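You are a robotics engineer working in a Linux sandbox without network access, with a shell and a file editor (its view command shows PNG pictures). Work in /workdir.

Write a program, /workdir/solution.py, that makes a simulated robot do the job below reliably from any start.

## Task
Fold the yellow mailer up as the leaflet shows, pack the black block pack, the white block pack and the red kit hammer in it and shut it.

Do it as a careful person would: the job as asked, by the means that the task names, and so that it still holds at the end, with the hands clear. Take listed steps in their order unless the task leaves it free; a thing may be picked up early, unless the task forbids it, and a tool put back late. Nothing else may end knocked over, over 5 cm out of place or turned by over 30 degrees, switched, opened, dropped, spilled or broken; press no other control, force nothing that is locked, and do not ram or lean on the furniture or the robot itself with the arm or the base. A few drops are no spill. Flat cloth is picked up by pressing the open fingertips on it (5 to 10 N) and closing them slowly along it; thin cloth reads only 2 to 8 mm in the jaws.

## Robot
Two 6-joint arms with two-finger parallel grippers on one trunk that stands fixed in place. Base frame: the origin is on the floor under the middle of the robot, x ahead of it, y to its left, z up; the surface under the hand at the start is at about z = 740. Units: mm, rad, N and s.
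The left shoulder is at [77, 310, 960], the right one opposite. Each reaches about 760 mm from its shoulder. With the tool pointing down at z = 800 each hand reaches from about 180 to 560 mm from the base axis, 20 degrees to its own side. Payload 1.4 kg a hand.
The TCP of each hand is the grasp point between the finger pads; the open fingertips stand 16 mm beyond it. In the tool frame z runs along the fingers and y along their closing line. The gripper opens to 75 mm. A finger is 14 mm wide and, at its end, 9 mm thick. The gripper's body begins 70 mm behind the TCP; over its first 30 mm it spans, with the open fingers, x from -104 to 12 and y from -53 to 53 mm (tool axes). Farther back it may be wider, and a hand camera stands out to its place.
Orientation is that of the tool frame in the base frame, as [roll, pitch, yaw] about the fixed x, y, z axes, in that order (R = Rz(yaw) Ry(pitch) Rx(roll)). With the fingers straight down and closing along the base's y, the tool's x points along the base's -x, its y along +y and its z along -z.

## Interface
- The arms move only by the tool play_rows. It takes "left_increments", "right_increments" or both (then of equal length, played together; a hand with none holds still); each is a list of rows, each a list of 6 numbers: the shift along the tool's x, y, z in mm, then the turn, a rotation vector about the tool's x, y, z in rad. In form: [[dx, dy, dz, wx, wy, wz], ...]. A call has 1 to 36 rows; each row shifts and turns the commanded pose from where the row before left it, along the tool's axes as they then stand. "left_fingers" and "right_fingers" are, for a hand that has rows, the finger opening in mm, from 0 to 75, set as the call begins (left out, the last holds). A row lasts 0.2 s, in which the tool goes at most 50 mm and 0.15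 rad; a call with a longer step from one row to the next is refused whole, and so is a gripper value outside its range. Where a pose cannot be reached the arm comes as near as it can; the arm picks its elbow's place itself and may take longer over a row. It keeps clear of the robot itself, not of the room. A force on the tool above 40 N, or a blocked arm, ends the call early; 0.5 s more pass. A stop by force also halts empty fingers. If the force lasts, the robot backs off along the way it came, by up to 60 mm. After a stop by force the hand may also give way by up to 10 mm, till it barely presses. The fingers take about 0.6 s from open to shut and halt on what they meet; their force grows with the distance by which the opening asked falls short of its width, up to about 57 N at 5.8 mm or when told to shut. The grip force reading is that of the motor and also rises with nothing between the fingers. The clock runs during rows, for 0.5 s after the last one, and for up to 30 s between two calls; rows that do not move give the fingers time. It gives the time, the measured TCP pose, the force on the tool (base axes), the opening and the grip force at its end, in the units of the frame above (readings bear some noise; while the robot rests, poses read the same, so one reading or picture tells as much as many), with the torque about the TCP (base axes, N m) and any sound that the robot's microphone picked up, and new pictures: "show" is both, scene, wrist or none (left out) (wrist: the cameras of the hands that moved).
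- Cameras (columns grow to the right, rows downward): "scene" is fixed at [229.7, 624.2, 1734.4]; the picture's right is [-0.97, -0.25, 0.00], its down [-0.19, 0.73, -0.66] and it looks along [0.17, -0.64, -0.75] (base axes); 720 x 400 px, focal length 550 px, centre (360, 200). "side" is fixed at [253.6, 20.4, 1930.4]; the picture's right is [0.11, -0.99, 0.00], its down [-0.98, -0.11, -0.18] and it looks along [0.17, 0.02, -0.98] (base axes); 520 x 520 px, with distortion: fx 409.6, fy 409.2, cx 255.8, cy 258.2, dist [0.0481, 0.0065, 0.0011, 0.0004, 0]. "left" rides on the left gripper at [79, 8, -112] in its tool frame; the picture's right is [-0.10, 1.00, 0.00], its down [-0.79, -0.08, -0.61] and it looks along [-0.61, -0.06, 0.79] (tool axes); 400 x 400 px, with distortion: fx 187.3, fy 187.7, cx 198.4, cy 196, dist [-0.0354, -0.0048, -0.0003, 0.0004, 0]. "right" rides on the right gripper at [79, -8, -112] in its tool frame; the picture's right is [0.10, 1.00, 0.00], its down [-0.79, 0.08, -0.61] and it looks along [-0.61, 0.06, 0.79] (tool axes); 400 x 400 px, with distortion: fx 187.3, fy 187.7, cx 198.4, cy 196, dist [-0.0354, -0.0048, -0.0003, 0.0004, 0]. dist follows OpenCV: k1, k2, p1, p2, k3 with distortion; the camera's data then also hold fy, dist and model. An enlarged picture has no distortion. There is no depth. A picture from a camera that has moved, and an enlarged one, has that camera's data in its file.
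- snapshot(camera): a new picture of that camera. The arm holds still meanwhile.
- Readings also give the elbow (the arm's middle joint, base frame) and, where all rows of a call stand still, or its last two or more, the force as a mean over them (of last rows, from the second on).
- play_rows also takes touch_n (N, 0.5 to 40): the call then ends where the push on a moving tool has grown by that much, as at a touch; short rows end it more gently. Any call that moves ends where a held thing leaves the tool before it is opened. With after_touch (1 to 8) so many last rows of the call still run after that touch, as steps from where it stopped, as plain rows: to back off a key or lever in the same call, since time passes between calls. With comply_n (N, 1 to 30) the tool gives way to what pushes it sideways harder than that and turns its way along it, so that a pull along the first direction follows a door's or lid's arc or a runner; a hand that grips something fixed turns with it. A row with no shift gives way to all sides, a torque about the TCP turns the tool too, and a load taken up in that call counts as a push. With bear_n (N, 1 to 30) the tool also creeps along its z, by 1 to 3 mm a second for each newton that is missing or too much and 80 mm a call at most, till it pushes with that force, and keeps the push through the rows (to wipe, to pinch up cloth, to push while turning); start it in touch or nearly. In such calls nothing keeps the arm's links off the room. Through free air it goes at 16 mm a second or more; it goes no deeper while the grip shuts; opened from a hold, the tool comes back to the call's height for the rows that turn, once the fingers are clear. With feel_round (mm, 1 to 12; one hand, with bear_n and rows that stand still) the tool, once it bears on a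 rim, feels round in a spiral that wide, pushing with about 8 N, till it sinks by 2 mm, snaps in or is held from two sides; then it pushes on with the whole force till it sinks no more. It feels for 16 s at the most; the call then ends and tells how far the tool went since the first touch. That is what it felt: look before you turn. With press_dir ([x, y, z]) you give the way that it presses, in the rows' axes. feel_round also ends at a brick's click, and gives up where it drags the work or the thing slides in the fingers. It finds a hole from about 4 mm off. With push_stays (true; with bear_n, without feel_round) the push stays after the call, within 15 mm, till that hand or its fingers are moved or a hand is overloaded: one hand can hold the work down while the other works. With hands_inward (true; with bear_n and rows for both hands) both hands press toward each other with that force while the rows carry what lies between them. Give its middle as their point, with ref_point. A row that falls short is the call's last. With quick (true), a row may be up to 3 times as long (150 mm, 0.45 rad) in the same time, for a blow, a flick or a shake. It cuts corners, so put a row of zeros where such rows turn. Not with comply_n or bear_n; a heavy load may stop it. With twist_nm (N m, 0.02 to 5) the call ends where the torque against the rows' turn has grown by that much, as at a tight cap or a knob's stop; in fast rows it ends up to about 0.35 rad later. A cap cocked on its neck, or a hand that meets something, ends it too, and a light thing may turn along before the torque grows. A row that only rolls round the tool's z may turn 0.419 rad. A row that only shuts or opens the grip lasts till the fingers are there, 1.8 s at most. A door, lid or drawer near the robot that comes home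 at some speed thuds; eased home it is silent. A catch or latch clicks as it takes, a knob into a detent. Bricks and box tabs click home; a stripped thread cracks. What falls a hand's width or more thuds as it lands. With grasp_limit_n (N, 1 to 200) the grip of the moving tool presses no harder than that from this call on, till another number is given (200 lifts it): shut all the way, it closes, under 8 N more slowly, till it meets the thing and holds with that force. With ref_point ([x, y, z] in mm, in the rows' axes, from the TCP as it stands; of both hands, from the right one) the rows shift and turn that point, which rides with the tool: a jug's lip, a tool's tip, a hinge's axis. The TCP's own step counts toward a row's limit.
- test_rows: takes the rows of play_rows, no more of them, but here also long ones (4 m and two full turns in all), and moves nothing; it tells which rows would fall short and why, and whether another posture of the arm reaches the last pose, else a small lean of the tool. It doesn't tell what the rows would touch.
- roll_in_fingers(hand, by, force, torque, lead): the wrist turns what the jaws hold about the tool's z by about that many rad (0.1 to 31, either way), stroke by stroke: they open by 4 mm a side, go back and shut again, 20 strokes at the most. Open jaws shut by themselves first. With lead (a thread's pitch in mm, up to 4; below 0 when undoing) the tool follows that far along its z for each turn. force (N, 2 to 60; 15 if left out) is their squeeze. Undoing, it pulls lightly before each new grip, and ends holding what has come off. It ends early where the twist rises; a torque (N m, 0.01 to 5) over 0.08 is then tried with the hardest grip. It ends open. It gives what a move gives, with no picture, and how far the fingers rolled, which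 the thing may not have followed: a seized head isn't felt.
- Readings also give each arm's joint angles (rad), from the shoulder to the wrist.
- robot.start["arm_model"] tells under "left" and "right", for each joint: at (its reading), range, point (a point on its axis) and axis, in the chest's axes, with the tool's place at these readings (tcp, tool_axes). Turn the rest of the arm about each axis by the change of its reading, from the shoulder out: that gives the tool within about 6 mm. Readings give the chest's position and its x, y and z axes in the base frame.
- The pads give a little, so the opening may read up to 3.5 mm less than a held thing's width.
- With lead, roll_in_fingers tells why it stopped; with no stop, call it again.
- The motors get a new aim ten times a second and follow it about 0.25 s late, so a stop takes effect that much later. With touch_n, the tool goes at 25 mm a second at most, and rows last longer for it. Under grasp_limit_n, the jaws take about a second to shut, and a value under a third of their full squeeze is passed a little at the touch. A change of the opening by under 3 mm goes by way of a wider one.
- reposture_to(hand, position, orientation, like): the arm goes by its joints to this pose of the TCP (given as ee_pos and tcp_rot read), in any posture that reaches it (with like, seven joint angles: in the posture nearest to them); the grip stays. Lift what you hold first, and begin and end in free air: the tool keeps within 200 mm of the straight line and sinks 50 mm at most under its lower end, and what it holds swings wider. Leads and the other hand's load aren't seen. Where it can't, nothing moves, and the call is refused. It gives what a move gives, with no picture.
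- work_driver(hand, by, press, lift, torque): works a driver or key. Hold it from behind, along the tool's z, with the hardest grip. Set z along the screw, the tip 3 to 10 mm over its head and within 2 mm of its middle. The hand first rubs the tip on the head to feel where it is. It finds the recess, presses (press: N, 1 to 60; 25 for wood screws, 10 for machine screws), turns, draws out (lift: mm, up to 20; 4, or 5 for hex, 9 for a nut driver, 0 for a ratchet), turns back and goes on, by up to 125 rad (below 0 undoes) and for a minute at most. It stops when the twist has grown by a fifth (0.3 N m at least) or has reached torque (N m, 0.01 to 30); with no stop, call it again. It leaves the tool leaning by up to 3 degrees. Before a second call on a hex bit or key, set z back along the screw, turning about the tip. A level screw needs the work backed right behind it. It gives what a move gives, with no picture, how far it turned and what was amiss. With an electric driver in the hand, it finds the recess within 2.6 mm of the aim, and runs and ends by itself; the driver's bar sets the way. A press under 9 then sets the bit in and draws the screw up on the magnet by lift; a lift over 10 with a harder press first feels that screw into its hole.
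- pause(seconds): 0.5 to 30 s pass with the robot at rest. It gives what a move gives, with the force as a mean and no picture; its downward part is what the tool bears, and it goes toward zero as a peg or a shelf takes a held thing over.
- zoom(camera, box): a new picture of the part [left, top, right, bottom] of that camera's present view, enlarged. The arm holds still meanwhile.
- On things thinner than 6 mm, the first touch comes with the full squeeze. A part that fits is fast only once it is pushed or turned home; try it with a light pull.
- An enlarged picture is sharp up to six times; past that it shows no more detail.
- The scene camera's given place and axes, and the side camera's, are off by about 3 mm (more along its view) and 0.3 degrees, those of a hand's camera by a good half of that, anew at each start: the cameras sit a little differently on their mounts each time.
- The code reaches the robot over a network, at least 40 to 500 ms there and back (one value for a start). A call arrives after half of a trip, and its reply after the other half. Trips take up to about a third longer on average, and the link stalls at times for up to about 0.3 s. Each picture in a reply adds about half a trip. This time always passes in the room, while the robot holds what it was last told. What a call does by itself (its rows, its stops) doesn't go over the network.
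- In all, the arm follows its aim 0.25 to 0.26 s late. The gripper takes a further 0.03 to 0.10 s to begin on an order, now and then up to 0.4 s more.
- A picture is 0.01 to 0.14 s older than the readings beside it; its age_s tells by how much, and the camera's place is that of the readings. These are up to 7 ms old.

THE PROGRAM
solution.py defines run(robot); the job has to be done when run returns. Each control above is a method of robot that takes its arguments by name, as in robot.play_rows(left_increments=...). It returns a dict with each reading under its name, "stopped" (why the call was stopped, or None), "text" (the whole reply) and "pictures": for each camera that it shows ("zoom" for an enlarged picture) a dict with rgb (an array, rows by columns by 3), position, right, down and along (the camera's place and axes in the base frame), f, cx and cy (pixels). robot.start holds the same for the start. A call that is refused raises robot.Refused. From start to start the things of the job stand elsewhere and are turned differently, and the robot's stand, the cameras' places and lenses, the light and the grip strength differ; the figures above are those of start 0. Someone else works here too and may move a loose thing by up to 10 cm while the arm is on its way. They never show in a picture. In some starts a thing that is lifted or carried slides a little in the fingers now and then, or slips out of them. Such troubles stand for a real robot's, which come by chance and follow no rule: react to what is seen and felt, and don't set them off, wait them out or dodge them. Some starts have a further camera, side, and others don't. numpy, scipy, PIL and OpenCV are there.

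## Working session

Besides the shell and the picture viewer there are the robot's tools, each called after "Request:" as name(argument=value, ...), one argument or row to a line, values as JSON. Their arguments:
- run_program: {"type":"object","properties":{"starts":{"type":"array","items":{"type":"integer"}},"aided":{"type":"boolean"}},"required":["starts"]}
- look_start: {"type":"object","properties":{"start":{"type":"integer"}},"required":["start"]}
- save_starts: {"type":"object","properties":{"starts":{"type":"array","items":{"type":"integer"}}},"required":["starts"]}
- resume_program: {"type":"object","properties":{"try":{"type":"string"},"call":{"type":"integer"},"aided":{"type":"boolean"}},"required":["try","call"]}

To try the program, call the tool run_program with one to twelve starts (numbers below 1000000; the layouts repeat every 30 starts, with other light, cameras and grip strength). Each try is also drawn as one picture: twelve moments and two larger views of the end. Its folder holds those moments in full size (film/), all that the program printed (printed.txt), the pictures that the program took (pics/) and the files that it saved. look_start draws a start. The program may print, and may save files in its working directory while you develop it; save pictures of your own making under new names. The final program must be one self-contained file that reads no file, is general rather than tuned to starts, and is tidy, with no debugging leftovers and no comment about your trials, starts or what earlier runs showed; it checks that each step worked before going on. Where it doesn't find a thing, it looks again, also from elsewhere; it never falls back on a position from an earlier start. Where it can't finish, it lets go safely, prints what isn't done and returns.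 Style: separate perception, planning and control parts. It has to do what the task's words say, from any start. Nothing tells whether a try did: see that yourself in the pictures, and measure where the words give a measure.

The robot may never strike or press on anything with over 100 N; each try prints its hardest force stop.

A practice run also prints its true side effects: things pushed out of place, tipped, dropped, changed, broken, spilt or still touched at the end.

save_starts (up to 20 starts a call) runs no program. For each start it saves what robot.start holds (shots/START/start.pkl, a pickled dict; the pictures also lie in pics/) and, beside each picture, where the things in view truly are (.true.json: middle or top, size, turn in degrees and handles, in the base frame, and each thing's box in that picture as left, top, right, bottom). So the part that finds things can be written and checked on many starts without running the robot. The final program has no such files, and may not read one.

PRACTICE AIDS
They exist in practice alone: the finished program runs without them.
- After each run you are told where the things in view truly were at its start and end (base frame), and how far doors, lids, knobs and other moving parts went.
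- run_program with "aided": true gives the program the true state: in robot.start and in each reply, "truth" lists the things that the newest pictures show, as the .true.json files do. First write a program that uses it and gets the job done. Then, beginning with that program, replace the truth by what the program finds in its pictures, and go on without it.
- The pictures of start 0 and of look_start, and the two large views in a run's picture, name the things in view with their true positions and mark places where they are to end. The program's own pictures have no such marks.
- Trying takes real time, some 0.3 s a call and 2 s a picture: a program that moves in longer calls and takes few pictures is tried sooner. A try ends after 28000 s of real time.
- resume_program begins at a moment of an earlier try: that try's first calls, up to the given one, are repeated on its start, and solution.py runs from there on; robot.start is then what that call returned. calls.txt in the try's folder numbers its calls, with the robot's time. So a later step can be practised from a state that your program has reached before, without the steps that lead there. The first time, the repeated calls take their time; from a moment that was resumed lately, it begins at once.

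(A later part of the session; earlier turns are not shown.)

```bash
cd /workdir/dev; cat p2_sight.py
```

```text
# ---------------------------------------------------------------- perception: the mailer

NAMES = list(PANELS)
CREASES = NAMES[1:]


def _carried():
    """For each panel, the creases that move it."""
    table = np.zeros((len(NAMES), len(CREASES)))
    for row, name in zip(table, NAMES):
        while name != "floor":
            row[CREASES.index(name)] = 1
            name = PANELS[name].parent
    return table


def _edges(stride=7):
    """Points along every panel's edge: its panel, its place and outward direction there, and whether it is a crease."""
    rows = []
    for index, (name, panel) in enumerate(PANELS.items()):
        joined = [other for key, other in PANELS.items() if other.parent == name or key == panel.parent]
        for a, b, outward in zip(panel.corners, np.roll(panel.corners, -1, 0), panel.normals):
            count = round(np.linalg.norm(b - a) / stride)
            for point in np.linspace(a, b, 2 * count + 1)[1::2]:
                beyond = apply(panel.flat, point + outward)
                crease = any(other.distance(apply(inverse(other.flat), beyond)) == 0 for other in joined)
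                notch = name == "front" and outward[0] > 0.9 and abs(point[1]) < 12
                tab = name.endswith("inner") and outward[0] > 0.9 and 21 < abs(point[1]) < 49
                if not notch:
                    rows.append([index, *(point + 4 * tab * outward), *outward, crease])
    rows = np.array(rows)
    return rows[:, 0].astype(int), rows[:, 1:4], rows[:, 4:7], rows[:, 7] > 0


CARRIED = _carried()
EDGE_PANEL, EDGE_POINT, EDGE_OUTWARD, EDGE_IS_CREASE = _edges()


def panel_poses(place, angles):
    return place @ np.array(list(crease_frames(angles).values()))


def edge_points(poses, inward=0):
    own = poses[EDGE_PANEL]
    return np.einsum("nij,nj->ni", own[:, :3, :3], EDGE_POINT - inward * EDGE_OUTWARD) + own[:, :3, 3]


def card_in_line(poses, eye, points, own):
    """How far (mm) behind each point the line of sight first meets a panel other than its own; negative if before it."""
    nearest = np.full(len(points), np.inf)
    for index, (panel, pose) in enumerate(zip(PANELS.values(), poses)):
        start, ray = (eye - pose[:3, 3]) @ pose[:3, :3], (points - eye) @ pose[:3, :3]
        share = -start[2] / (ray[:, 2] + 1e-9)
        inside = ((start + share[:, None] * ray) @ panel.normals.T <= panel.offsets + 0.5).all(1)
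        nearest = np.where(inside & (share > 0) & (own != index), np.minimum(share, nearest), nearest)
    return (nearest - 1) * np.linalg.norm(points - eye, axis=1)


def disc(diameter):
    size = 2 * int(diameter / 2) + 1
    return cv2.getStructuringElement(cv2.MORPH_ELLIPSE, (size, size))


def sample(image, pixels, outside=0.0):
    """An image's values at pixel positions, given as an array of rows by columns by 2."""
    return cv2.remap(image, pixels.astype(np.float32), None, cv2.INTER_LINEAR, borderValue=outside)


def hidden_by(balls, camera, rays):
    """Which of these rays, given in the camera's axes, pass through a sphere."""
    middles = apply(inverse(camera), balls[:, :3])
    grazing = (middles ** 2).sum(1) - (balls[:, 3] + 5) ** 2
    rays = rays / np.linalg.norm(rays, axis=-1, keepdims=True)
    return (rays @ middles[grazing > 400].T > np.sqrt(grazing[grazing > 400])).any(-1)


class View:
    """A picture made ready for measuring. For a hand's camera, `hand`, `joints` and `tip` are the readings beside it."""

    def __init__(self, picture, arms, hand=None, joints=None, tip=np.eye(4)):
        self.picture, self.hand, self.joints = picture, hand, joints
        self.given = frame(pointing(picture["along"], picture["right"]), picture["position"])
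        self.mount = inverse(tip) @ self.given
        self.camera = self.given
        self.rgb = cv2.GaussianBlur(picture["rgb"].astype(np.float32), (0, 0), 0.7)
        red, green, blue = self.rgb.transpose(2, 0, 1)
        self.card = ((blue < 0.47 * green) & (red > 45) & (green > 0.56 * red) & (green < 1.08 * red)).astype(np.float32)
        self.yellow = (red + green) / 2 - blue
        self.yellow /= np.median(self.yellow[self.card > 0]) if self.card.sum() > 200 else 150
        self.clear = self.unhidden(arms)

    @cached_property
    def vote(self):
        return (1.5 * self.card - 1) * self.clear

    @cached_property
    def slope(self):
        """How the yellow changes along rows and columns, near the card."""
        return np.dstack(np.gradient(cv2.GaussianBlur(self.yellow, (0, 0), 1.3))[::-1]) * cv2.dilate(self.card, disc(5))[..., None]

    def unhidden(self, balls):
        """The pixels that none of these spheres hides."""
        picture, (height, width) = self.picture, self.card.shape
        grid = np.stack(np.meshgrid(np.arange(1.5, width, 4), np.arange(1.5, height, 4)), -1)
        rays = np.dstack([(grid - (picture["cx"], picture["cy"])) / picture["f"], np.ones(grid.shape[:2])])
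        rays[..., :2] += (grid - self.pixels(apply(self.given, rays))) / picture["f"]
        return cv2.resize(np.float32(~hidden_by(balls, self.given, rays)), (width, height))

    def pixels(self, points):
        """Where points of the base frame show in the picture; those behind the camera fall outside it."""
        picture, seen = self.picture, apply(inverse(self.camera), points)
        depth = np.maximum(seen[..., 2], 1e-3)
        x, y = np.clip(seen[..., 0] / depth, -9, 9), np.clip(seen[..., 1] / depth, -9, 9)
        if "dist" in picture:
            k1, k2, p1, p2, k3 = picture["dist"]
            r = np.minimum(x * x + y * y, 3)
            radial = 1 + r * (k1 + r * (k2 + r * k3))
            x, y = x * radial + 2 * p1 * x * y + p2 * (r + 2 * x * x), y * radial + p1 * (r + 2 * y * y) + 2 * p2 * x * y
        return np.stack([picture["f"] * x + picture["cx"], picture.get("fy", picture["f"]) * y + picture["cy"]], -1)


class Contours:
    """The card's edges that an eye at this place sees, against the room or against card farther off."""

    def __init__(self, poses, eye, chosen=slice(None)):
        panel, crease = EDGE_PANEL[chosen], EDGE_IS_CREASE[chosen]
        points, normal = edge_points(poses)[chosen], poses[panel, :3, 2]
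        outward = np.einsum("nij,nj->ni", poses[panel, :3, :3], EDGE_OUTWARD[chosen])
        along, ray = np.cross(normal, outward), points - eye
        across = np.cross(along, ray)
        across *= (np.sign((across * outward).sum(1)) / np.linalg.norm(across, axis=1))[:, None]
        facing = -np.sign((normal * ray).sum(1))[:, None]
        points = points + CARD / 2 * np.where(crease[:, None], across, facing * normal)
        cut = CARD * abs((normal * across).sum(1)) * ((outward * ray).sum(1) < 0) * ~crease
        before = card_in_line(poses, eye, points - 2 * outward, panel)
        beyond = card_in_line(poses, eye, points + (cut + 3.5)[:, None] * across, panel)
        broad = abs((normal * ray).sum(1)) > 0.12 * np.linalg.norm(ray, axis=1)
        keep = broad & (before > -4) & (np.isinf(beyond) | (beyond > 6) & ~crease)
        self.panel, self.points, self.along, self.across = panel[keep], points[keep], along[keep], across[keep]
        self.cut, self.free = cut[keep], np.isinf(beyond[keep])
        self.levers = np.c_[self.across, np.cross(self.points, self.across)]

    def project(self, view):
        """Each point's pixel, its edge's direction and normal there, and the pixels that a millimetre makes."""
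        self.pixels = view.pixels(self.points)
        self.tangent = view.pixels(self.points + self.along) - self.pixels
        self.tangent /= np.linalg.norm(self.tangent, axis=1)[:, None] + 1e-9
        self.normal = self.tangent[:, ::-1] * (1, -1)
        gain = ((view.pixels(self.points + self.across) - self.pixels) * self.normal).sum(1)
        self.normal *= np.sign(gain)[:, None]
        self.gain = abs(gain) + 1e-6
        self.shown = sample(view.clear, self.pixels[None])[0] > 0.99

    def find(self, view, reach):
        """How far (mm) beyond each point the picture has such an edge, within `reach` pixels, and how plain it is."""
        shares = np.linspace(-1, 1, 41)
        offsets = np.multiply.outer(reach * np.ones(len(self.points)), shares)

        def at(image, shift, aside=0):
            steps = offsets + np.reshape(shift, (-1, 1))
            return sample(image, (self.pixels + aside * self.tangent)[:, None] + steps[..., None] * self.normal[:, None])

        drop = sum(at(view.yellow, -0.75, aside) - at(view.yellow, 0.75, aside) for aside in (-1.5, 0, 1.5)) / 3
        cut = self.cut * self.gain
        drop = np.where((self.free | (cut > 0.8))[:, None], drop, abs(drop))
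        behind = at(view.card, cut + 3)
        plain = drop * at(view.card, -1.5) * at(view.clear, 2) * np.where(self.free[:, None], 1 - 0.8 * behind, behind)
        rows, peak = np.arange(len(plain)), (plain * np.exp(-shares ** 2)).argmax(1)
        near = abs(offsets - offsets[rows, peak, None]) < 1.6
        weights = np.maximum(drop - 0.5 * drop[rows, peak, None], 0) * near + 1e-9 * near
        return (weights * offsets).sum(1) / weights.sum(1) / self.gain, plain[rows, peak] * self.shown


def hinge_twists(place, poses):
    """What a millimetre or a degree of the mailer's place, and a degree of each crease, does to the card."""
    axes = np.r_[place[:3, :3].T, -poses[1:, :3, 1]] * np.radians(1)
    points = np.r_[poses[[0, 0, 0], :3, 3], poses[1:, :3, 3]]
    return np.r_[np.c_[place[:3, :3].T, np.zeros((3, 3))], np.c_[np.cross(points, axes), axes]]


def edge_slopes(contours, twists):
    """How far (mm) each edge point moves outward for a unit of each of the mailer's values."""
    return contours.levers @ twists.T * np.c_[np.ones((len(contours.panel), 6)), CARRIED[contours.panel]]


def locate(views, place, angles, shift, turn_by):
    """The place, within a shift (mm) and a turn (degrees) of this one, where the card covers most of what is yellow."""
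    points = edge_points(panel_poses(np.eye(4), angles), 8)[::7]
    maps = [cv2.GaussianBlur((2 * view.card - 1) * view.clear, (0, 0), 2) for view in views]
    for stride, twirl in ((20, 10), (7, 3.5), (3, 1.5)):
        marks = np.arange(-shift, shift + 1, stride)
        shifts = np.stack(np.meshgrid(marks, marks, [0]), -1).reshape(-1, 1, 3)
        found = []
        for yaw in np.arange(-turn_by, turn_by + 0.1, twirl):
            turned = place @ frame(rot_z(yaw))
            scores = sum(sample(image, view.pixels(apply(turned, points) + shifts)).mean(1) for view, image in zip(views, maps))
            found.append((scores.max(), frame(origin=shifts[scores.argmax(), 0]) @ turned))
        place, shift, turn_by = max(found, key=lambda entry: entry[0])[1], 1.05 * stride, 1.05 * twirl
    return place


def coverage(views, poses):
    """A score that grows with the yellow that the card covers in the pictures, and falls with all else that it covers."""
    outlines, score = np.split(edge_points(poses, 2), np.flatnonzero(np.diff(EDGE_PANEL)) + 1), 0.0
    for view in views:
        covered = np.zeros(view.card.shape, np.uint8)
        for outline in outlines:
            cv2.fillPoly(covered, [np.int32(4 * view.pixels(outline))], 1, shift=2)
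        pixel = np.linalg.norm(view.camera[:3, 3] - poses[0, :3, 3]) / view.picture["f"]
        score += pixel ** 2 / 60 * (view.vote * covered).sum()
    return score


def agreement(views, poses):
    """A quick guess at how well the pictures bear out these poses of the panels."""
    score = coverage(views, poses)
    for view in views:
        contours = Contours(poses, view.camera[:3, 3], slice(None, None, 2))
        contours.project(view)
        drop = -(sample(view.slope, contours.pixels[None])[0] * contours.normal).sum(1)
        score += 2 * (np.clip(np.where(contours.free, drop, abs(drop)) / 0.04, 0, 1) - 0.4) @ contours.shown
    return score


class Sight:
    """What is known of the mailer's place and creases and of the arms' errors: one estimate that pictures refine."""

    COUNT = 6 + len(CREASES)
    SLOTS = {"left": slice(COUNT, COUNT + 18), "right": slice(COUNT + 18, COUNT + 36)}
    WOBBLE = np.array([0.8, 0.8, 0.8, 0.17, 0.17, 0.17])

    def __init__(self):
        self.place, self.angles = table_place(400, -150, 0), dict.fromkeys(CREASES, 0.0)
        self.errors = {hand: ArmErrors(hand) for hand in HANDS}
        self.variance = np.diag(np.r_[np.ones(self.COUNT), ArmErrors.SPREAD, ArmErrors.SPREAD] ** 2)
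        self.measured, self.locked, self.share, self.support = self.angles, set(), 0.0, {}

    def doubt(self, shift, yaw, tilt, creases):
        """Start afresh on the mailer, with these spreads (mm, degrees) about what is expected of it now."""
        self.place = on_table(self.place)
        spreads = np.r_[shift, shift, 0.1 + tilt, tilt, tilt, yaw, [creases[name] for name in CREASES]]
        self.variance = block_diag(np.diag(spreads ** 2), self.variance[self.COUNT:, self.COUNT:])

    def draft(self):
        sight = copy(self)
        sight.errors = dict(self.errors)
        return sight

    def loosened(self, worked):
        """A copy with the doubt that is left after the hands have worked on these creases."""
        sight = self.draft()
        sight.doubt(7, 2.5, 0.25, {name: 0.3 if name in self.locked else 10 if name in worked else 3 for name in CREASES})
        return sight

    def mailer_variance(self):
        return self.variance[:self.COUNT, :self.COUNT]

    def adopt(self, other):
        self.place, self.angles, self.variance, self.share = other.place, other.angles, other.variance, other.share
        self.measured = other.angles
        self.errors.update(other.errors)

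    def anchor(self):
        """Take the mailer's present place as exact, so that later pictures cannot shift both arms and the room with it."""
        shared = self.variance[:, [0, 1, 5]]
        self.variance = self.variance - 0.98 * shared @ np.linalg.solve(shared[[0, 1, 5]], shared.T)

    def find_blank(self, views, shift, turn_by):
        self.place = locate(views, self.place, self.angles, shift, turn_by)
        self.doubt(20, 5, 0.02, dict.fromkeys(CREASES, 0.3))

    def learn(self, view):
        """Take in a picture of the flat blank; where it does not fit, the blank may have been moved. Tells if it fits."""
        for moved in (False, True):
            sight = self.draft()
            if moved:
                sight.aim_camera(view)
                sight.find_blank([view], 120, 40)
            if sight.refine([view]) > 0.6:
                self.adopt(sight)
                return True
        return False

    def measure(self, views, worked):
        """Measure the mailer, also where the last move did not do what was expected. Tells if the pictures fit."""
        def surprise(angles):
            return sum((0.06 if name in worked else 0.3) * abs(angles[name] - self.angles[name]) for name in CREASES)

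        def merit(sight):
            found, shown = np.sum(list(sight.support.values()), 0)
            return found - 0.4 * shown + coverage(views, panel_poses(sight.place, sight.angles)) - surprise(sight.angles)

        best = max(self.fits(views, worked, self.place, self.angles, surprise), key=merit)
        if best.share < 0.6:
            for angles in (self.angles, self.measured):
                best = max(best, *self.fits(views, worked, locate(views, self.place, angles, 60, 20), angles, surprise), key=merit)
        if best.share > 0.5:
            self.adopt(best)
        return best.share > 0.5

    def fits(self, views, worked, place, angles, surprise):
        """Copies fitted to the pictures from a guess on; between them, creases that do not fit are tried at all angles."""
        def promise(choice):
            poses = panel_poses(place, choice)
            return agreement(views, poses) - surprise(choice) if edge_points(poses)[:, 2].min() > place[2, 3] - 5 else -np.inf

        doubtful = worked
        for _ in range(3):
            sight = self.draft()
            sight.place, sight.angles = place, angles
            sight = sight.loosened(worked)
            sight.refine(views)
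            yield sight
            place, guess, angles = sight.place, angles, sight.angles
            for name in CREASES:
                found, shown = sight.support[name]
                if name not in self.locked and not name.endswith("top") and (name in doubtful or found < 0.5 * shown - 1):
                    choice = max(({**angles, name: angle} for angle in range(-40, 131, 5)), key=promise)
                    if promise(choice) > promise(angles) + 3:
                        angles = choice
            if max(abs(angles[name] - guess[name]) for name in CREASES) < 8 and angles is sight.angles:
                return
            doubtful = ()

    def aim_camera(self, view, wobble=np.zeros(6)):
        if view.hand:
            view.camera = self.errors[view.hand].true_camera(view.joints, nudge(wobble) @ view.mount)

    def camera_twists(self, view):
        """What a unit of each of the arm's errors, and of the picture's own wobble, does to its camera."""
        values, step = self.errors[view.hand].values, 1e-3
        cameras = [ArmErrors(view.hand, values + step * change[:18]).true_camera(view.joints, nudge(step * change[18:]) @ view.mount)
                   for change in np.eye(25, 24, -1)]
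        return np.array([twist(cameras[0], camera) for camera in cameras[1:]]) / step

    def refine(self, views, rounds=(1, 0.7, 0.45, 0.3, 0.18, 0.1, 0.05, 0.02)):
        """Fit the card's edges to those in the hands' pictures, looking less far for them in each round."""
        count = len(self.variance)
        variance = block_diag(self.variance, np.diag(np.tile(self.WOBBLE, len(views)) ** 2))
        prior, change = np.linalg.inv(variance), np.zeros(len(variance))
        place, angles, errors = self.place, dict(self.angles), dict(self.errors)
        cameras = [self.camera_twists(view) for view in views]
        for scale in rounds:
            poses, parts = panel_poses(self.place, self.angles), []
            twists = hinge_twists(self.place, poses)
            for index, (view, camera) in enumerate(zip(views, cameras)):
                own = slice(count + 6 * index, count + 6 * index + 6)
                self.aim_camera(view, change[own])
                contours = Contours(poses, view.camera[:3, 3])
                contours.project(view)
                slopes = np.zeros((len(contours.panel), len(change)))
                slopes[:, :self.COUNT] = edge_slopes(contours, twists)
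                slopes[:, self.SLOTS[view.hand]], slopes[:, own] = np.split(-contours.levers @ camera.T, [18], 1)
                reach = np.clip(2.5 * scale * contours.gain * np.sqrt((slopes @ variance * slopes).sum(1)), 3, 32)
                offsets, plain = contours.find(view, reach)
                noise = np.hypot(0.5 / contours.gain, 0.7) * np.where(contours.free, 1, 1.5)
                found = plain > np.where(contours.free, 0.1, 0.06)
                parts.append([a[contours.shown] for a in (slopes, offsets, noise, reach / contours.gain, found, contours.panel)])
            slopes, offsets, noise, reach, found, panel = map(np.concatenate, zip(*parts))
            step = np.zeros(len(change))
            for width in (1, 0.6, 0.4, 0.25):
                weights = found / noise ** 2 / (1 + ((offsets - slopes @ step) / np.maximum(width * reach, noise)) ** 2) ** 2
                information = prior + slopes.T * weights @ slopes / 3
                step = np.linalg.solve(information, slopes.T * weights @ offsets / 3 - prior @ change)
            change += step
            self.place = place @ nudge(change[:6])
            self.angles = {name: angles[name] + more for name, more in zip(CREASES, change[6:])}
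            self.errors.update({hand: ArmErrors(hand, errors[hand].values + change[slot]) for hand, slot in self.SLOTS.items()})
        self.variance = np.linalg.inv(information)[:count, :count]
        fits = found & (abs(offsets - slopes @ step) < 2 * noise)
        self.support = {name: (fits[panel == index].sum(), (panel == index).sum()) for index, name in enumerate(NAMES)}
        self.share = fits.sum() / (len(fits) + 10)
        return self.share
```

```bash
cd /workdir/dev; cat p3_things.py sub.py mock.py; ls /workdir/runs | tail -15; df -h /workdir | tail -1
```

```text
# ---------------------------------------------------------------- perception: the things on the table

def closed(image, diameter):
    return cv2.morphologyEx(image.astype(np.float32), cv2.MORPH_CLOSE, disc(diameter))


def opened(image, diameter):
    return cv2.morphologyEx(image.astype(np.float32), cv2.MORPH_OPEN, disc(diameter))


def distance_to(cells):
    return np.clip(cv2.distanceTransform(np.uint8(~cells), cv2.DIST_L2, 5) - 0.5, 0, 999)


def level_grid(low, high, height, cell):
    """Points of a level plane; rows run along x and columns along y."""
    x, y = np.meshgrid(np.arange(low[0], high[0], cell), np.arange(low[1], high[1], cell), indexing="ij")
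    return np.dstack([x, y, np.full(x.shape, height)])


def from_above(view, grid):
    """A view's colours on a level grid, and where it sees that grid well."""
    pixels, ray = view.pixels(grid), grid - view.camera[:3, 3]
    steep = -ray[..., 2] > 0.55 * np.linalg.norm(ray, axis=2)
    return sample(view.rgb, pixels) + 1, (sample(view.clear, pixels) > 0.99) & steep


def looks_red(rgb, cell):
    return (rgb[..., 0] > 1.9 * rgb[..., 1]) & (rgb[..., 2] > 0.55 * rgb[..., 1])


def looks_black(rgb, cell):
    """Dark and grey, with yellow print on it."""
    bright = np.percentile(rgb[..., 1][rgb[..., 1] > 2], 85) if rgb[..., 1].max() > 2 else 255
    dark = (rgb.max(2) < 0.52 * bright) & (rgb[..., 2] > 0.55 * rgb[..., 0])
    yellow = rgb[..., 2] < 0.62 * np.minimum(rgb[..., 0], rgb[..., 1])
    return closed((dark | yellow) * closed(dark, 30 / cell), 6 / cell)


def looks_white(rgb, cell):
    ground = closed(rgb, 12 / cell)
    return (ground[..., 2] > 0.74 * ground[..., 0]) & (ground[..., 2] > 80) & ~looks_red(rgb, cell)


class Item:
    """A thing to pack. Its x axis runs along it; `shape` is made of rectangles (x from, x to, half the width).

    `sure` is the fit from which it counts as found, and `slot` is its place in the box."""

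    def __init__(self, looks, sure, shape, face_height, grip_at, slot):
        self.looks, self.sure, self.shape, self.face_height, self.grip_at, self.slot = looks, sure, shape, face_height, grip_at, slot
        self.width = 2 * shape[0][2]
        self.outline = np.array([(x, y, 0) for low, high, half in shape for y in (-half, half)
                                 for x in np.linspace(low, high, int((high - low) / 15) + 2)])

    def beyond(self, yaw, cell):
        """How far (mm) the points of a small grid lie outside the thing's outline."""
        points = level_grid((-80, -80), (80.1, 80.1), 0, cell) @ rot_z(yaw)
        return np.min([np.maximum(abs(points[..., 0] - (low + high) / 2) - (high - low) / 2, abs(points[..., 1]) - half)
                       for low, high, half in self.shape], 0)

    def evidence(self, rgb, cell):
        return 2.0 * self.looks(rgb, cell)[..., None] - 1

    def pattern(self, yaw, cell):
        """Weights that favour the thing's face and shun a rim around it."""
        beyond = self.beyond(yaw, cell) - 1
        inside = np.clip(0.5 - beyond / cell, 0, 1)
        rim = (1 - inside) * (beyond < 11)
        return (inside / inside.sum() - rim / rim.sum()) / 2

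    def find(self, view, ground, middle, reach):
        """Its pose, if it lies at the height `ground` within reach of a point, and how well it fits, up to 1."""
        yaws, low, high = np.arange(0, 180 * len(self.shape), 5), np.subtract(middle, reach), np.add(middle, reach)
        for cell in (2.5, 1):
            rgb, seen = from_above(view, level_grid(low - 80, high + 80, ground + self.face_height, cell))
            evidence = np.float32(self.evidence(rgb, cell) * seen[..., None])
            found = []
            for yaw in yaws:
                scores = cv2.matchTemplate(evidence, np.float32(self.pattern(yaw, cell)), cv2.TM_CCORR)
                found.append((scores.max(), yaw, np.unravel_index(scores.argmax(), scores.shape)))
            score, yaw, index = max(found)
            middle = low + cell * np.array(index)
            low, high, yaws = middle - 5, middle + 5, yaw + np.arange(-5, 5.1, 1)
        return frame(rot_z(yaw), (*middle, ground)), score


class PaleItem(Item):
    """A thing that may have the colour of what it lies on, and is known by the shade all round its face."""

    def evidence(self, rgb, cell):
        slope = np.dstack(np.gradient(cv2.GaussianBlur(np.log(rgb[..., 2] + 20), (0, 0), 1 / cell))) / cell
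        return np.dstack([super().evidence(rgb, cell), slope / np.sqrt((slope ** 2).sum(2, keepdims=True) + 0.01 ** 2)])

    def pattern(self, yaw, cell):
        inside = np.clip(0.5 - self.beyond(yaw, cell) / 3, 0, 1)
        slope = np.dstack(np.gradient(inside))
        return np.dstack([0.2 * inside / inside.sum(), 0.8 * slope / np.linalg.norm(slope, axis=2).sum()])


BOARD = TABLE + 8
ITEMS = {
    "black block pack": Item(looks_black, 0.6, [(-44, 44, 27)], 10, 0, frame(origin=(3, -36, CARD))),
    "white block pack": PaleItem(looks_white, 0.72, [(-44, 44, 27)], 17, 0, frame(origin=(3, 36, CARD))),
    "red kit hammer": Item(looks_red, 0.42, [(-60, 44, 5), (44, 60, 29)], 8, 16, frame(rot_y(-15) @ rot_z(-90), (5, 0, CARD + 22))),
}


class Clutter:
    """What else stands on the table: all that has not the table's colour. Cloth is high, wide things are higher, and the leaflet leans back."""

    CORNER, CELL = np.array([150, -850]), 5

    def __init__(self, views, place):
        grid = level_grid(self.CORNER, (900, 550), TABLE, self.CELL)
        local = apply(inverse(place), grid) * (1, 1, 0)
        off_card = np.min([panel.distance(apply(inverse(panel.flat), local)) for panel in PANELS.values()], 0)
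        bare, cloth, shown = np.zeros((3, *off_card.shape))
        for view in views:
            rgb, seen = from_above(view, grid)
            tint = np.log(rgb[..., :2] / rgb[..., 2:])
            around = seen & (grid[..., 0] > place[0, 3] - 100) & (off_card > 15) & (off_card < 45)
            if around.sum() > 150:
                alike = np.linalg.norm(tint - np.median(tint[around], 0), axis=2) < 0.22
                lit = rgb[..., 1] > 0.55 * np.median(rgb[around][:, 1])
                bare += seen * opened(alike & lit | (off_card < 9) | ~seen, 7)
                cloth += seen * (sample(view.card, view.pixels(grid)) - 0.5)
                shown += seen
        taken = (bare <= 0.25 * shown) & (off_card > 9)
        ahead = (off_card > 9) & (abs(grid[..., 1] - place[1, 3]) < 350)
        self.edge = grid[(ahead & ~taken).sum(1) > 0.6 * ahead.sum(1), 0, 0].min(initial=300)
        taken = opened(taken & (grid[..., 0] > self.edge + 15), 3) > 0
        behind = taken & (grid[..., 0] > place[0, 3] + 250) & (abs(grid[..., 1] - place[1, 3] + 70) < 150)
        self.back = grid[behind.sum(1) * self.CELL > 150, 0, 0].min(initial=900)
        beside = (grid[..., 1] > place[1, 3] + 400) & (shown > 0)
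        self.layers = [(height, self.CELL * (distance_to(cells) - distance_to(~cells)))
                       for height, cells in ((27, taken), (65, opened(taken & (cloth > 0), 7) > 0), (220, opened(taken & beside, 33) > 0))]

    def gap(self, balls):
        """The least room (mm) between these spheres and the clutter."""
        balls = balls.reshape(-1, 4)
        cells = np.clip((balls[:, :2] - self.CORNER) / self.CELL, 0, np.array(self.layers[0][1].shape) - 1)
        gaps = [0.9 * (self.back + 0.4 * (balls[:, 2] - TABLE) - balls[:, 0])]
        for height, distances in self.layers:
            beside, above = sample(distances, cells[None, :, ::-1])[0], balls[:, 2] - TABLE - height
            gaps.append(np.where((beside > 0) & (above > 0), np.hypot(beside, above), np.maximum(beside, above + 2 * np.minimum(above, 0))))
        return (np.min(gaps, 0) - balls[:, 3]).min()
def sub(f,a,b):
    f='/workdir/dev/'+f; s=open(f).read(); assert a in s,(f,a); open(f,'w').write(s.replace(a,b,1))
def between(f,a,b,new):
    f='/workdir/dev/'+f; s=open(f).read(); i=s.index(a); j=s.index(b,i) if b else len(s); open(f,'w').write(s[:i]+new+s[j:])
import sys,os,glob,json,pickle,time
os.makedirs('/tmp/mock',exist_ok=True); os.chdir('/tmp/mock')
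src=''.join(open(f).read() for f in sorted(glob.glob('/workdir/dev/p[0-9]_*.py')))+open('/workdir/dev/x_dev.py').read()
open('/tmp/mock/mocked.py','w').write(src); exec(compile(src,'/tmp/mock/mocked.py','exec'))
LOG=sys.stdout
class Fake(DevArms):
    def call(s,control,**k):
        s.n+=1
        if control=='pause': s.reply['time']+=k['seconds']
        if control=='play_rows':
            s.reply['time']+=.7+.2*max(len(k.get(h+'_increments',())) for h in HANDS)
            for h in HANDS:
                if h+'_fingers' in k: s.reply[h+'_width']=k[h+'_fingers']
                for r in k.get(h+'_increments',()): assert np.linalg.norm(r[:3])<50 and np.linalg.norm(r[3:])<.15,('row',r)
                if reach_margin(h,s.command[h])<2: log('   REACH',h[0],s.n,'%.0f'%reach_margin(h,s.command[h]))
        return dict(s.reply,stopped=None,text='')
    def joints(s,h): return solve_joints(h,s.aim(h))[0]
    def play(s,place,**steps):
        steps={h:copy(st) for h,st in steps.items()}; w={h:st.width for h,st in steps.items()}
        for st in steps.values(): st.holds=None
        super().play(place,**steps)
        for h in w:
            if w[h] is not None: s.reply[h+'_width']=w[h]
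        if any(st.name=='seat' for st in steps.values()) : s.heard+='click click'
        if any(st.name=='press' and st.ways[-1].pose[2,3]>70 for st in steps.values()) : s.heard+='click'
    def realign(s,h): pass
    def snapshot(s,c): s.reply['time']+=.5
Arms=Fake
class Mock(Dev):
    def save(s,n): pass
    def zoom(s,*a): pass
    def survey(s):
        m=s.T['yellow mailer']; s.sight.place=table_place(*m['centre'][:2],m['yaw']+90)
        s.clutter=Clutter(s.first_views,s.place); 
        for h in HANDS: s.arms.glide(h,[PARK[h]])
        s.lying={n:frame(rot_z(s.T[n]['yaw']),(*s.T[n]['centre'][:2],748)) for n in ITEMS}
        def find(item,view,ground,middle,reach):
            n=[k for k,v in ITEMS.items() if v is item][0]
            return (s.lying[n] if reach!=25 else frame(origin=(*middle,ground))),1
        Item.find=find
        log('start',pl(s.place),s.clutter.edge,s.clutter.back)
    def play(s,**steps):
        super().play(**steps)
        for st in steps.values():
            if st.name=='pull':
                d=s.place[:3,:3]@(st.ways[-1].pose-st.ways[0].pose)[:3,3]; p=s.arms.tip('left'); n=min(s.lying,key=lambda n:np.linalg.norm((s.lying[n]-p)[:3,3])); s.lying[n]=shifted(s.lying[n],40*unit(d)); log('PULL',n)
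    def look(s,hand,count=2):
        a=s.sight.angles
        if s.arms.heard.count('click'): pass
        if s.real_looks:
            for p in telling_views(s.room(hand),s.mounts[hand],s.arms.aim(hand),s.sight.loosened(s.worked).mailer_variance(),count): s.picture_from(hand,p)
        if s.real_looks: log(s.arms.n,'look',hand[0],pl(s.place),' '.join('%s=%.0f'%(short(n),a[n]) for n in s.worked)); s.worked=set()
class R: pass
def mock(k,real=True,last=99,cls=Mock):
    r=R(); r.start=pickle.load(open(f'/workdir/shots/{k}/start.pkl','rb')); d=cls(r); d.real_looks=real
    d.T={t['name']:t for f in glob.glob(f'/workdir/shots/{k}/pics/*.true.json') for t in json.load(open(f))['things']}
    d.recover=lambda t,h:(log('TROUBLE',t),1/0); d.work(0,last); return d
if __name__=='__main__':
    for k in sys.argv[1:]: log('#### start',k); mock(int(k),len(sys.argv)<3,int(os.environ.get('LAST',99)))
088_start8
089_start0
089_start10
089_start16
089_start3
090_start0
090_start1
090_start11
090_start13
090_start2
090_start4
090_start5
090_start6
090_start7
090_start8
/dev/vda        252G  3.1G   79G   4% /
```

```bash
cd /workdir/runs; wc -l 090_start*/log.txt; sed -n 1,400p 090_start6/log.txt | cut -c1-150 | grep -v '^    [0-9]* \(over\|away\|let go\|open\|off\)' | head -190
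```

```text
   272 090_start0/log.txt
   271 090_start1/log.txt
   330 090_start11/log.txt
   288 090_start13/log.txt
   229 090_start2/log.txt
   283 090_start4/log.txt
   310 090_start5/log.txt
   366 090_start6/log.txt
   278 090_start7/log.txt
   185 090_start8/log.txt
  2812 total
LOW 16
== 0 finding the mailer call 0 t0 cpu0
  find black (558,366,-1.0) z748 fit 0.83 true (572,366,756,179)
  find black (539,-14,140.0) z748 fit 0.27 true (572,366,756,179)
  find white (602,158,89.0) z748 fit 0.74 true (577,281,756,-178)
  find white (568,282,2.0) z748 fit 0.93 true (577,281,756,-178)
  find red k (574,157,-86.0) z748 fit 0.80 true (586,153,756,-86)
  find red k (574,158,-86.0) z748 fit 0.79 true (586,153,756,-86)
  gauge [-7.1  1.7  0. ] 0.2
64 survey (365,-118,-8.8) back 730.0 d(0,0,0.0)
  items [('(558,366,-1.0)', [[572.0, 366.0]]), ('(568,282,2.0)', [[577.0, 281.0]]), ('(574,157,-86.0)', [[586.0, 153.0]])]
== 1 bringing the blank into reach call 64 t107 cpu12
  place (335,-255,-8.8) slide 31  0.6s
  plan r [0] 8 floor@drag | 8 floor@press 0.1s
    67 press r [-1 -1  2] err [-1 -1 -1] 0deg w 0.0 
    68 drag r [   0 -155    2] err [10  2 -1] 2deg w 0.0  M(-8,-86,5.0)
73 t131 look r (344,-204,-3.8) 0.92  d(-0,-1,0.0)
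  plan r [-12.] 6 back@open | 7 back@span 0.4s
    76 press r [102 137   1] err [ 0 -3 -1] 0deg w 65.4 
    77 close r [102 141   1] err [0 1 0] 0deg w 51.2 
    78 span r [102 119  32] err [ 1 -2 -5] 1deg w 48.8 lbe=62
84 t161 look r (343,-206,-3.7) 0.90  d(-0,0,0.1) lbe=28[28]
  plan r [-15] 6 left back ear@squeeze | 7 left back ear@squeeze 0.4s
    87 down r [ 93 145  16] err [-1  0  1] 0deg w 34.0 
    88 close r [ 94 144  20] err [ 0 -1  5] 0deg w 16.4  M(0,1,-0.1)
    89 squeeze r [ 94 125  42] err [ -1 -12  12] 3deg w 1.9 lbe=64
    90 squeeze r [ 95 122  45] err [1 0 5] 1deg w 1.6 lbe=67
    91 swing r [ 96 126  43] err [ 1 -1  5] 1deg w 1.6 lbe=61
  place (402,-220,30.0) slide 2 0 the arm's softness@span | 2 reach@span 8.5s
    92 carry r [ 70 145  41] err [ 1 -2  4] 1deg w 1.6  M(60,-14,31.9)
99 t203 look l (401,-226,28.4) 0.93  d(-1,-2,0.2) lbe=49[48]
== 2 folding up the front wall call 99 t203 cpu26
  plan r [65.  9.] 7 the arm's softness@span | 7 table@press 0.6s
    103 press r [-107  -66    1] err [-1 -1  0] 0deg w 74.4 
    104 close r [-109  -65    1] err [-3  0  0] 0deg w 63.3 
    106 span r [-98 -65  27] err [-3  0 -5] 1deg w 61.8 F=41
112 t240 look r (402,-225,28.2) 0.90  d(-0,-1,-0.0) F=19[19]
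  plan r [58. 15.] 5 reach@over | 6 front@squeeze 0.9s
    115 down r [-120  -58   12] err [-2  0  0] 0deg w 36.8 
    116 close r [-124  -56    9] err [-5  2 -3] 1deg w 25.4 F=14 M(-3,1,0.0)
    117 squeeze r [-113  -58   33] err [-5  1 -3] 1deg w 11.0 F=38 M(1,0,1.0)
    118 squeeze r [-87 -61  53] err [ 0 -3  1] 1deg w 2.5 F=66 M(4,-1,1.0)
    119 swing r [-93 -60  50] err [ 1 -2  2] 1deg w 2.3 F=60
126 t274 look l (406,-225,29.3) 0.91  d(-0,-2,0.1) F=47[47]
  plan l [-26.  39.] 5 front@squeeze | 8 floor@swing 1.0s
    129 down l [-106   25   32] err [-2 -1  3] 1deg w 38.2 
    130 close l [-100   17   42] err [ 4 -9 13] 2deg w 14.8 F=59 M(-2,-5,0.9)
    131 squeeze l [-78  18  52] err [-10  -8   3] 2deg w 3.5 F=86 M(-10,-8,-3.1)
    133 swing l [-29  24  23] err [-4 -2 -1] 2deg w 2.6 F=149 lfe=-30 rfe=-30 M(-8,-2,-4.1)
    134 swing l [-74  18  55] err [-6 -8  6] 3deg w 2.5 F=89 lfe=-15 rfe=-15 M(-7,-5,-1.1)
140 t313 look l (403,-236,27.9) 0.90  d(-1,-2,-0.3) F=88[89] lfe=-16[-15] rfe=-16[-15]
== 3 folding up the back wall call 140 t313 cpu34
  plan l [24.] 7 left wing@swing | 7 left wing@swing 0.8s
  plan r [   0. -205. -122.   20.   20.] 9 right inner@press | 9 right inner@stay 0.5s
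    143 press r [  -2 -210    7] err [-2 -5 -2] 1deg w 50.4 
    146 down l [116 136  32] err [0 2 2] 0deg w 25.6 
    147 close l [117 133  33] err [ 1 -1  3] 1deg w 2.1 lbe=51
    148 squeeze l [118 132  34] err [1 2 1] 0deg w 1.6 
    150 swing l [ 40 136  52] err [1 2 0] 3deg w 1.7 lbe=-43 rbe=-7
  plan r [-110   20  180] 11 back@lean | 11 back@off 0.1s
    154 touch r [ 19 -45  38] err [-9  0 -5] 2deg w 0.0 
    156 lean r [ 11 -45  29] err [-7  0  0] 2deg w 0.0 B=151 rbe=-42
    156 swing l [ 34 136  50] err [0 2 1] 1deg w 1.6 
    157 ease l [ 41 135  53] err [2 0 1] 1deg w 1.6 
    159 swing l [ 71 149  51] err [ 1  3 -1] 1deg w 1.6 B=92 lbe=-9 lw=7 lo=3 M(2,-2,1.3)
165 t398 look l (408,-239,29.6) 0.88  d(1,-4,0.4) B=91 lbe=-6[-6] rbe=-23
== 4 folding the right ears in call 165 t398 cpu40
  plan l [32] 10 front@close | 10 front@swing 0.0s
    168 down l [-69  61  49] err [0 3 1] 0deg w 35.9 
    169 close l [-69  60  50] err [0 2 2] 0deg w 2.3 F=87
    170 swing l [-69  59  50] err [-1  1  1] 0deg w 2.3 
    171 press l [-69  59  48] err [-1  1  0] 0deg w 2.3 
  place (400,-247,-10.0) slide 52 2 tuck@roll | 2 tuck@roll 2.1s
    172 carry l [-14  82  48] err [12 -3  0] 2deg w 2.3 B=89 M(11,-5,-37.4)
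176 t420 look r (421,-239,-7.5) 0.88  d(2,-1,0.2)
  plan r [126.  28.  15.  74.  30.   0.] 8 right front ear@over | 9 right front ear@push 0.3s
    180 push r [-34 -74  29] err [-5  3  0] 1deg w 0.0 rfe=139 rbe=-22
    181 back r [ -22 -118   29] err [ 1  2 -1] 1deg w 0.0 rfe=86
186 t458 look r (421,-238,-7.7) 0.88  d(3,0,0.1) rfe=82[83]
  plan r [100.  30. 110. 118.  64.  90.] 2 right back ear@push | 2 right back ear@over 8.2s
186 TROUBLE the right hand finds no free way
198 t486 look r (421,-239,-7.6) 0.90  d(3,-1,0.1)
  plan l [32] 10 front@swing | 10 front@close 0.0s
    202 down l [-71  62  49] err [0 4 1] 0deg w 36.4 
    203 close l [-71  60  50] err [0 2 2] 0deg w 2.4 F=85
    204 swing l [-67  57  52] err [ 1 -1  3] 1deg w 2.4 F=87 M(0,-4,-0.1)
    205 press l [-68  58  48] err [0 0 0] 0deg w 2.4 
  place (396,-247,-10.0) slide 49  2.0s
    206 carry l [-89  49  49] err [0 0 0] 0deg w 2.4 B=86 M(-20,-12,-2.1)
210 t511 look r (402,-249,-9.6) 0.91  d(3,-0,0.2)
  plan r [ 90.  22.  68. 118.  66.  90.] 1 right back ear@over | 3 right wing@push 10.4s
    214 push r [ 39 -75  15] err [ 5 -5 -3] 2deg w 0.0 B=79 rbe=145
    215 back r [  22 -113   22] err [3 3 2] 1deg w 0.0 rbe=89
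220 t559 look r (403,-247,-8.9) 0.83  d(3,0,-0.1) B=80[79] rbe=87
== 5 folding the left ears in call 220 t559 cpu71
  plan r [32] 10 front@swing | 10 front@close 0.0s
    226 down r [-68 -57  50] err [2 1 2] 0deg w 35.9 
    227 close r [-69 -57  50] err [1 1 1] 0deg w 2.5 F=85 M(3,-0,0.1)
    228 swing r [-68 -57  50] err [1 1 1] 0deg w 2.5 F=88
    229 press r [-68 -58  49] err [0 0 1] 0deg w 2.5 
  place (396,-247,-10.0) slide 25  2.3s
    230 carry r [-70 -59  49] err [ 6 -1  1] 2deg w 2.5 
234 t595 look l (405,-252,-9.4) 0.80  d(0,-4,0.4)
  plan l [116  46 240  74  45 180] 10 left front ear@back | 10 left front ear@push 0.1s
    238 push l [-36  73  26] err [-7 -4 -2] 1deg w 0.0 lfe=156
    239 back l [-23 119  25] err [-2 -1 -3] 0deg w 0.0 lfe=93
244 t633 look l (407,-253,-10.3) 0.83  d(0,-3,0.5) lfe=92[93]
  plan l [110.  42.  75. 118.  64.  90.] 0 left back ear@over | 4 reach@over 7.5s
    248 push l [39 72 21] err [ 1  2 -2] 1deg w 0.1 B=76 lbe=143
    249 back l [ 20 117  20] err [-2  1 -7] 1deg w 0.1 lbe=88
254 t677 look l (406,-254,-10.4) 0.82  d(1,-4,0.4) lbe=84[85]
== 6 rolling the left wall into its slots call 254 t677 cpu88
  plan l [98 80 80] 5 left wing@nudge | 6 reach@away 0.0s
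    257 nudge l [ 81 132 134] err [-1  0  2] 0deg w 0.0 B=92
  plan l [ 0. 28. -8.] 6 left inner@squeeze | 6 left inner@roll 0.2s
    259 tip r [-76 -64  58] err [ 4 -1  0] 1deg w 2.5 ro=10 M(-5,2,0.6)
    262 under l [ -8 237  39] err [0 3 3] 0deg w 0.0 
    263 level r [-77 -52  49] err [2 1 1] 1deg w 2.5 lo=15 lt=8 li=7 ro=1 M(-6,7,-0.4)
    264 roll l [ -6 181 108] err [ 2  0 -2] 1deg w 0.0 lo=54
    265 roll l [ -7 181 108] err [ 1  0 -2] 0deg w 74.9 lbe=88 lo=72
    266 roll l [ -9 132 111] err [-1  2 -2] 0deg w 74.9 lo=90 lt=12 li=10
    267 roll l [ -9 104  90] err [-1  4 -3] 0deg w 74.9 lt=44 li=13
    268 roll l [-10  90  60] err [-2  2 -3] 0deg w 75.0 B=88 lt=78
    269 roll l [-17  93  31] err [-9 -8 -9] 2deg w 75.0 lt=100 li=26
    270 roll l [-17  95  23] err [ -9  -5 -11] 2deg w 50.0 li=42
    271 roll l [-18  99  21] err [-10  -2 -10] 2deg w 27.3 lfe=91 li=62
    272 squeeze l [-16 107  23] err [-8  2 -6] 2deg w 8.1 lt=71 li=109
    273 again l [-11 105  36] err [-3  0 -9] 1deg w 14.5 
    274 grip l [-11 107  40] err [-3  2 -5] 1deg w 9.0 lt=69 li=111
   TEXT 275 heard: click, click
    275 seat l [-21 107   8] err [-13   2 -21] 3deg w 9.6 lt=86 li=94
    276 ease l [-15 108  13] err [ -7   3 -16] 2deg w 9.5 
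282 t741 look l (401,-252,-10.6) 0.83  d(0,-4,0.2) B=88[87] lbe=90 lo=90 lt=84[85] li=96[94]
== 7 rolling the right wall into its slots call 282 t741 cpu91
  plan l [32] 10 front@close | 10 front@swing 0.0s
    288 down l [-69  60  49] err [0 2 1] 0deg w 36.3 
    289 close l [-68  59  50] err [0 1 1] 0deg w 2.3 
    290 swing l [-64  57  52] err [ 2 -1  4] 1deg w 2.3  M(2,0,-0.2)
    291 press l [-64  58  49] err [2 0 1] 1deg w 2.3 F=90
  place (400,-150,-10.0) slide 52 3 left top@tip | 5 right front ear@squeeze 1.3s
    292 carry l [-84 156  47] err [ 1 -1 -1] 1deg w 2.3  M(-17,99,0.8)
296 t774 look r (404,-152,-10.3) 0.90  d(2,-0,-0.5)
  plan r [ 0. 26. -8.] 4 right front ear@squeeze | 5 right front ear@ease 1.1s
    297 tip l [-67  68  58] err [ 3 -1  1] 1deg w 2.3  M(-2,3,0.5)
    300 under r [  -9 -235   34] err [-1 -1 -2] 1deg w 0.0 
    301 level l [-69  59  48] err [1 0 0] 0deg w 2.3 ro=13 rt=7 ri=6
    302 roll r [  -6 -180  111] err [2 1 1] 1deg w 0.0 rfe=87 ro=52 rt=9 ri=8
    303 roll r [  -6 -179  112] err [2 2 1] 1deg w 74.8 ro=70
    304 roll r [  -8 -128  113] err [0 1 0] 0deg w 74.8 rfe=90 rbe=90 ro=90 rt=11
    305 roll r [  -8 -101   93] err [ 0 -1  1] 0deg w 74.8 rt=41 ri=14
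    306 roll r [ -9 -88  63] err [-1  0  0] 0deg w 74.9 rt=77
    307 roll r [-15 -92  37] err [-7  9 -2] 3deg w 74.9 rt=100 ri=23
    308 roll r [-15 -93  31] err [-7  7 -3] 3deg w 50.0 ri=41
    309 roll r [-16 -96  27] err [-8  5 -4] 2deg w 27.5 ri=60
    310 squeeze r [ -15 -103   28] err [-7  1 -1] 2deg w 8.8 rt=69 ri=111
    311 again r [ -10 -102   41] err [-2  3 -3] 1deg w 14.5 rt=72 ri=103
    312 grip r [ -10 -102   41] err [-2  2 -3] 1deg w 11.3 ri=106
    313 seat r [ -32 -106   10] err [-24  -1 -19] 5deg w 9.6 rt=80 ri=100 M(-4,1,-0.5)
   TEXT 314 heard: click, click
    314 ease r [ -28 -111   16] err [-20  -7 -13] 4deg w 9.4  M(-1,-6,-0.5)
320 t823 look r (404,-152,-10.1) 0.71  d(2,1,-0.3) rfe=90[90] rbe=90 ro=90 rt=84 ri=96
== 8 packing the black block pack call 320 t823 cpu97
  place (380,-90,-18.0) slide 55  0.8s
    321 carry l [-94 122  49] err [ 1 -3 -1] 1deg w 2.2  M(-36,58,-7.7)
329 t844 look l (379,-93,-17.7) 0.79  d(1,-3,0.1)
  find black (563,370,179.0) z748 fit 0.83 true (572,366,756,179)
  plan l [] 5 right inner@open | 9 right inner@down 0.0s
  find black (558,370,-1.0) z748 fit 0.80 true (572,366,756,179)
    335 down l [ 34 495   9] err [-4 -2 -3] 1deg w 75.1 
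    336 close l [ 33 495   9] err [-5 -2 -3] 1deg w 53.4 
    337 lift l [ 32 496  64] err [-6 -1 -8] 1deg w 53.4 
  find black (366,-124,159.0) z836 fit 0.22 true (380,-124,847,162)
    341 down l [  3 -33   5] err [-3  3 -2] 1deg w 53.4 
347 t881 look l (379,-91,-17.5) 0.80  d(1,-2,0.2)
  find black (368,-124,161.0) z743 fit 0.83 true (380,-125,751,162)
== 9 packing the white block pack call 349 t888 cpu102
  find white (568,285,2.0) z748 fit 0.96 true (577,281,756,-178)
  plan l [] 5 a thing@open | 5 left inner@open 0.1s
  find white (534,285,1.0) z748 fit 0.65 true (577,281,756,-178)
    355 down l [ 63 414   9] err [-7 -3 -4] 1deg w 74.9 
    356 close l [ 63 415   9] err [-7 -2 -4] 1deg w 52.9 
    357 lift l [ 64 415  65] err [-6 -2 -8] 1deg w 52.9 
   TEXT 358 stopped in row 10 (left hand): the held thing left the tool; the commanded pose is now the measured one
358 TROUBLE stopped in row 10 (left hand): the held thing left the tool; the commanded pose is now the measured one
   REALIGN 362 left
368 t928 look l (380,-92,-17.6) 0.81  d(2,-3,0.2)
  find white (538,166,95.0) z748 fit 0.71 true (446,149,748,-174)
  find white (538,162,95.0) z748 fit 0.72 true (446,149,748,-174)
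  plan l [] -2 a thing@down | -1 a thing@close 0.0s
  find white (539,171,96.0) z748 fit 0.74 true (446,149,748,-174)
```

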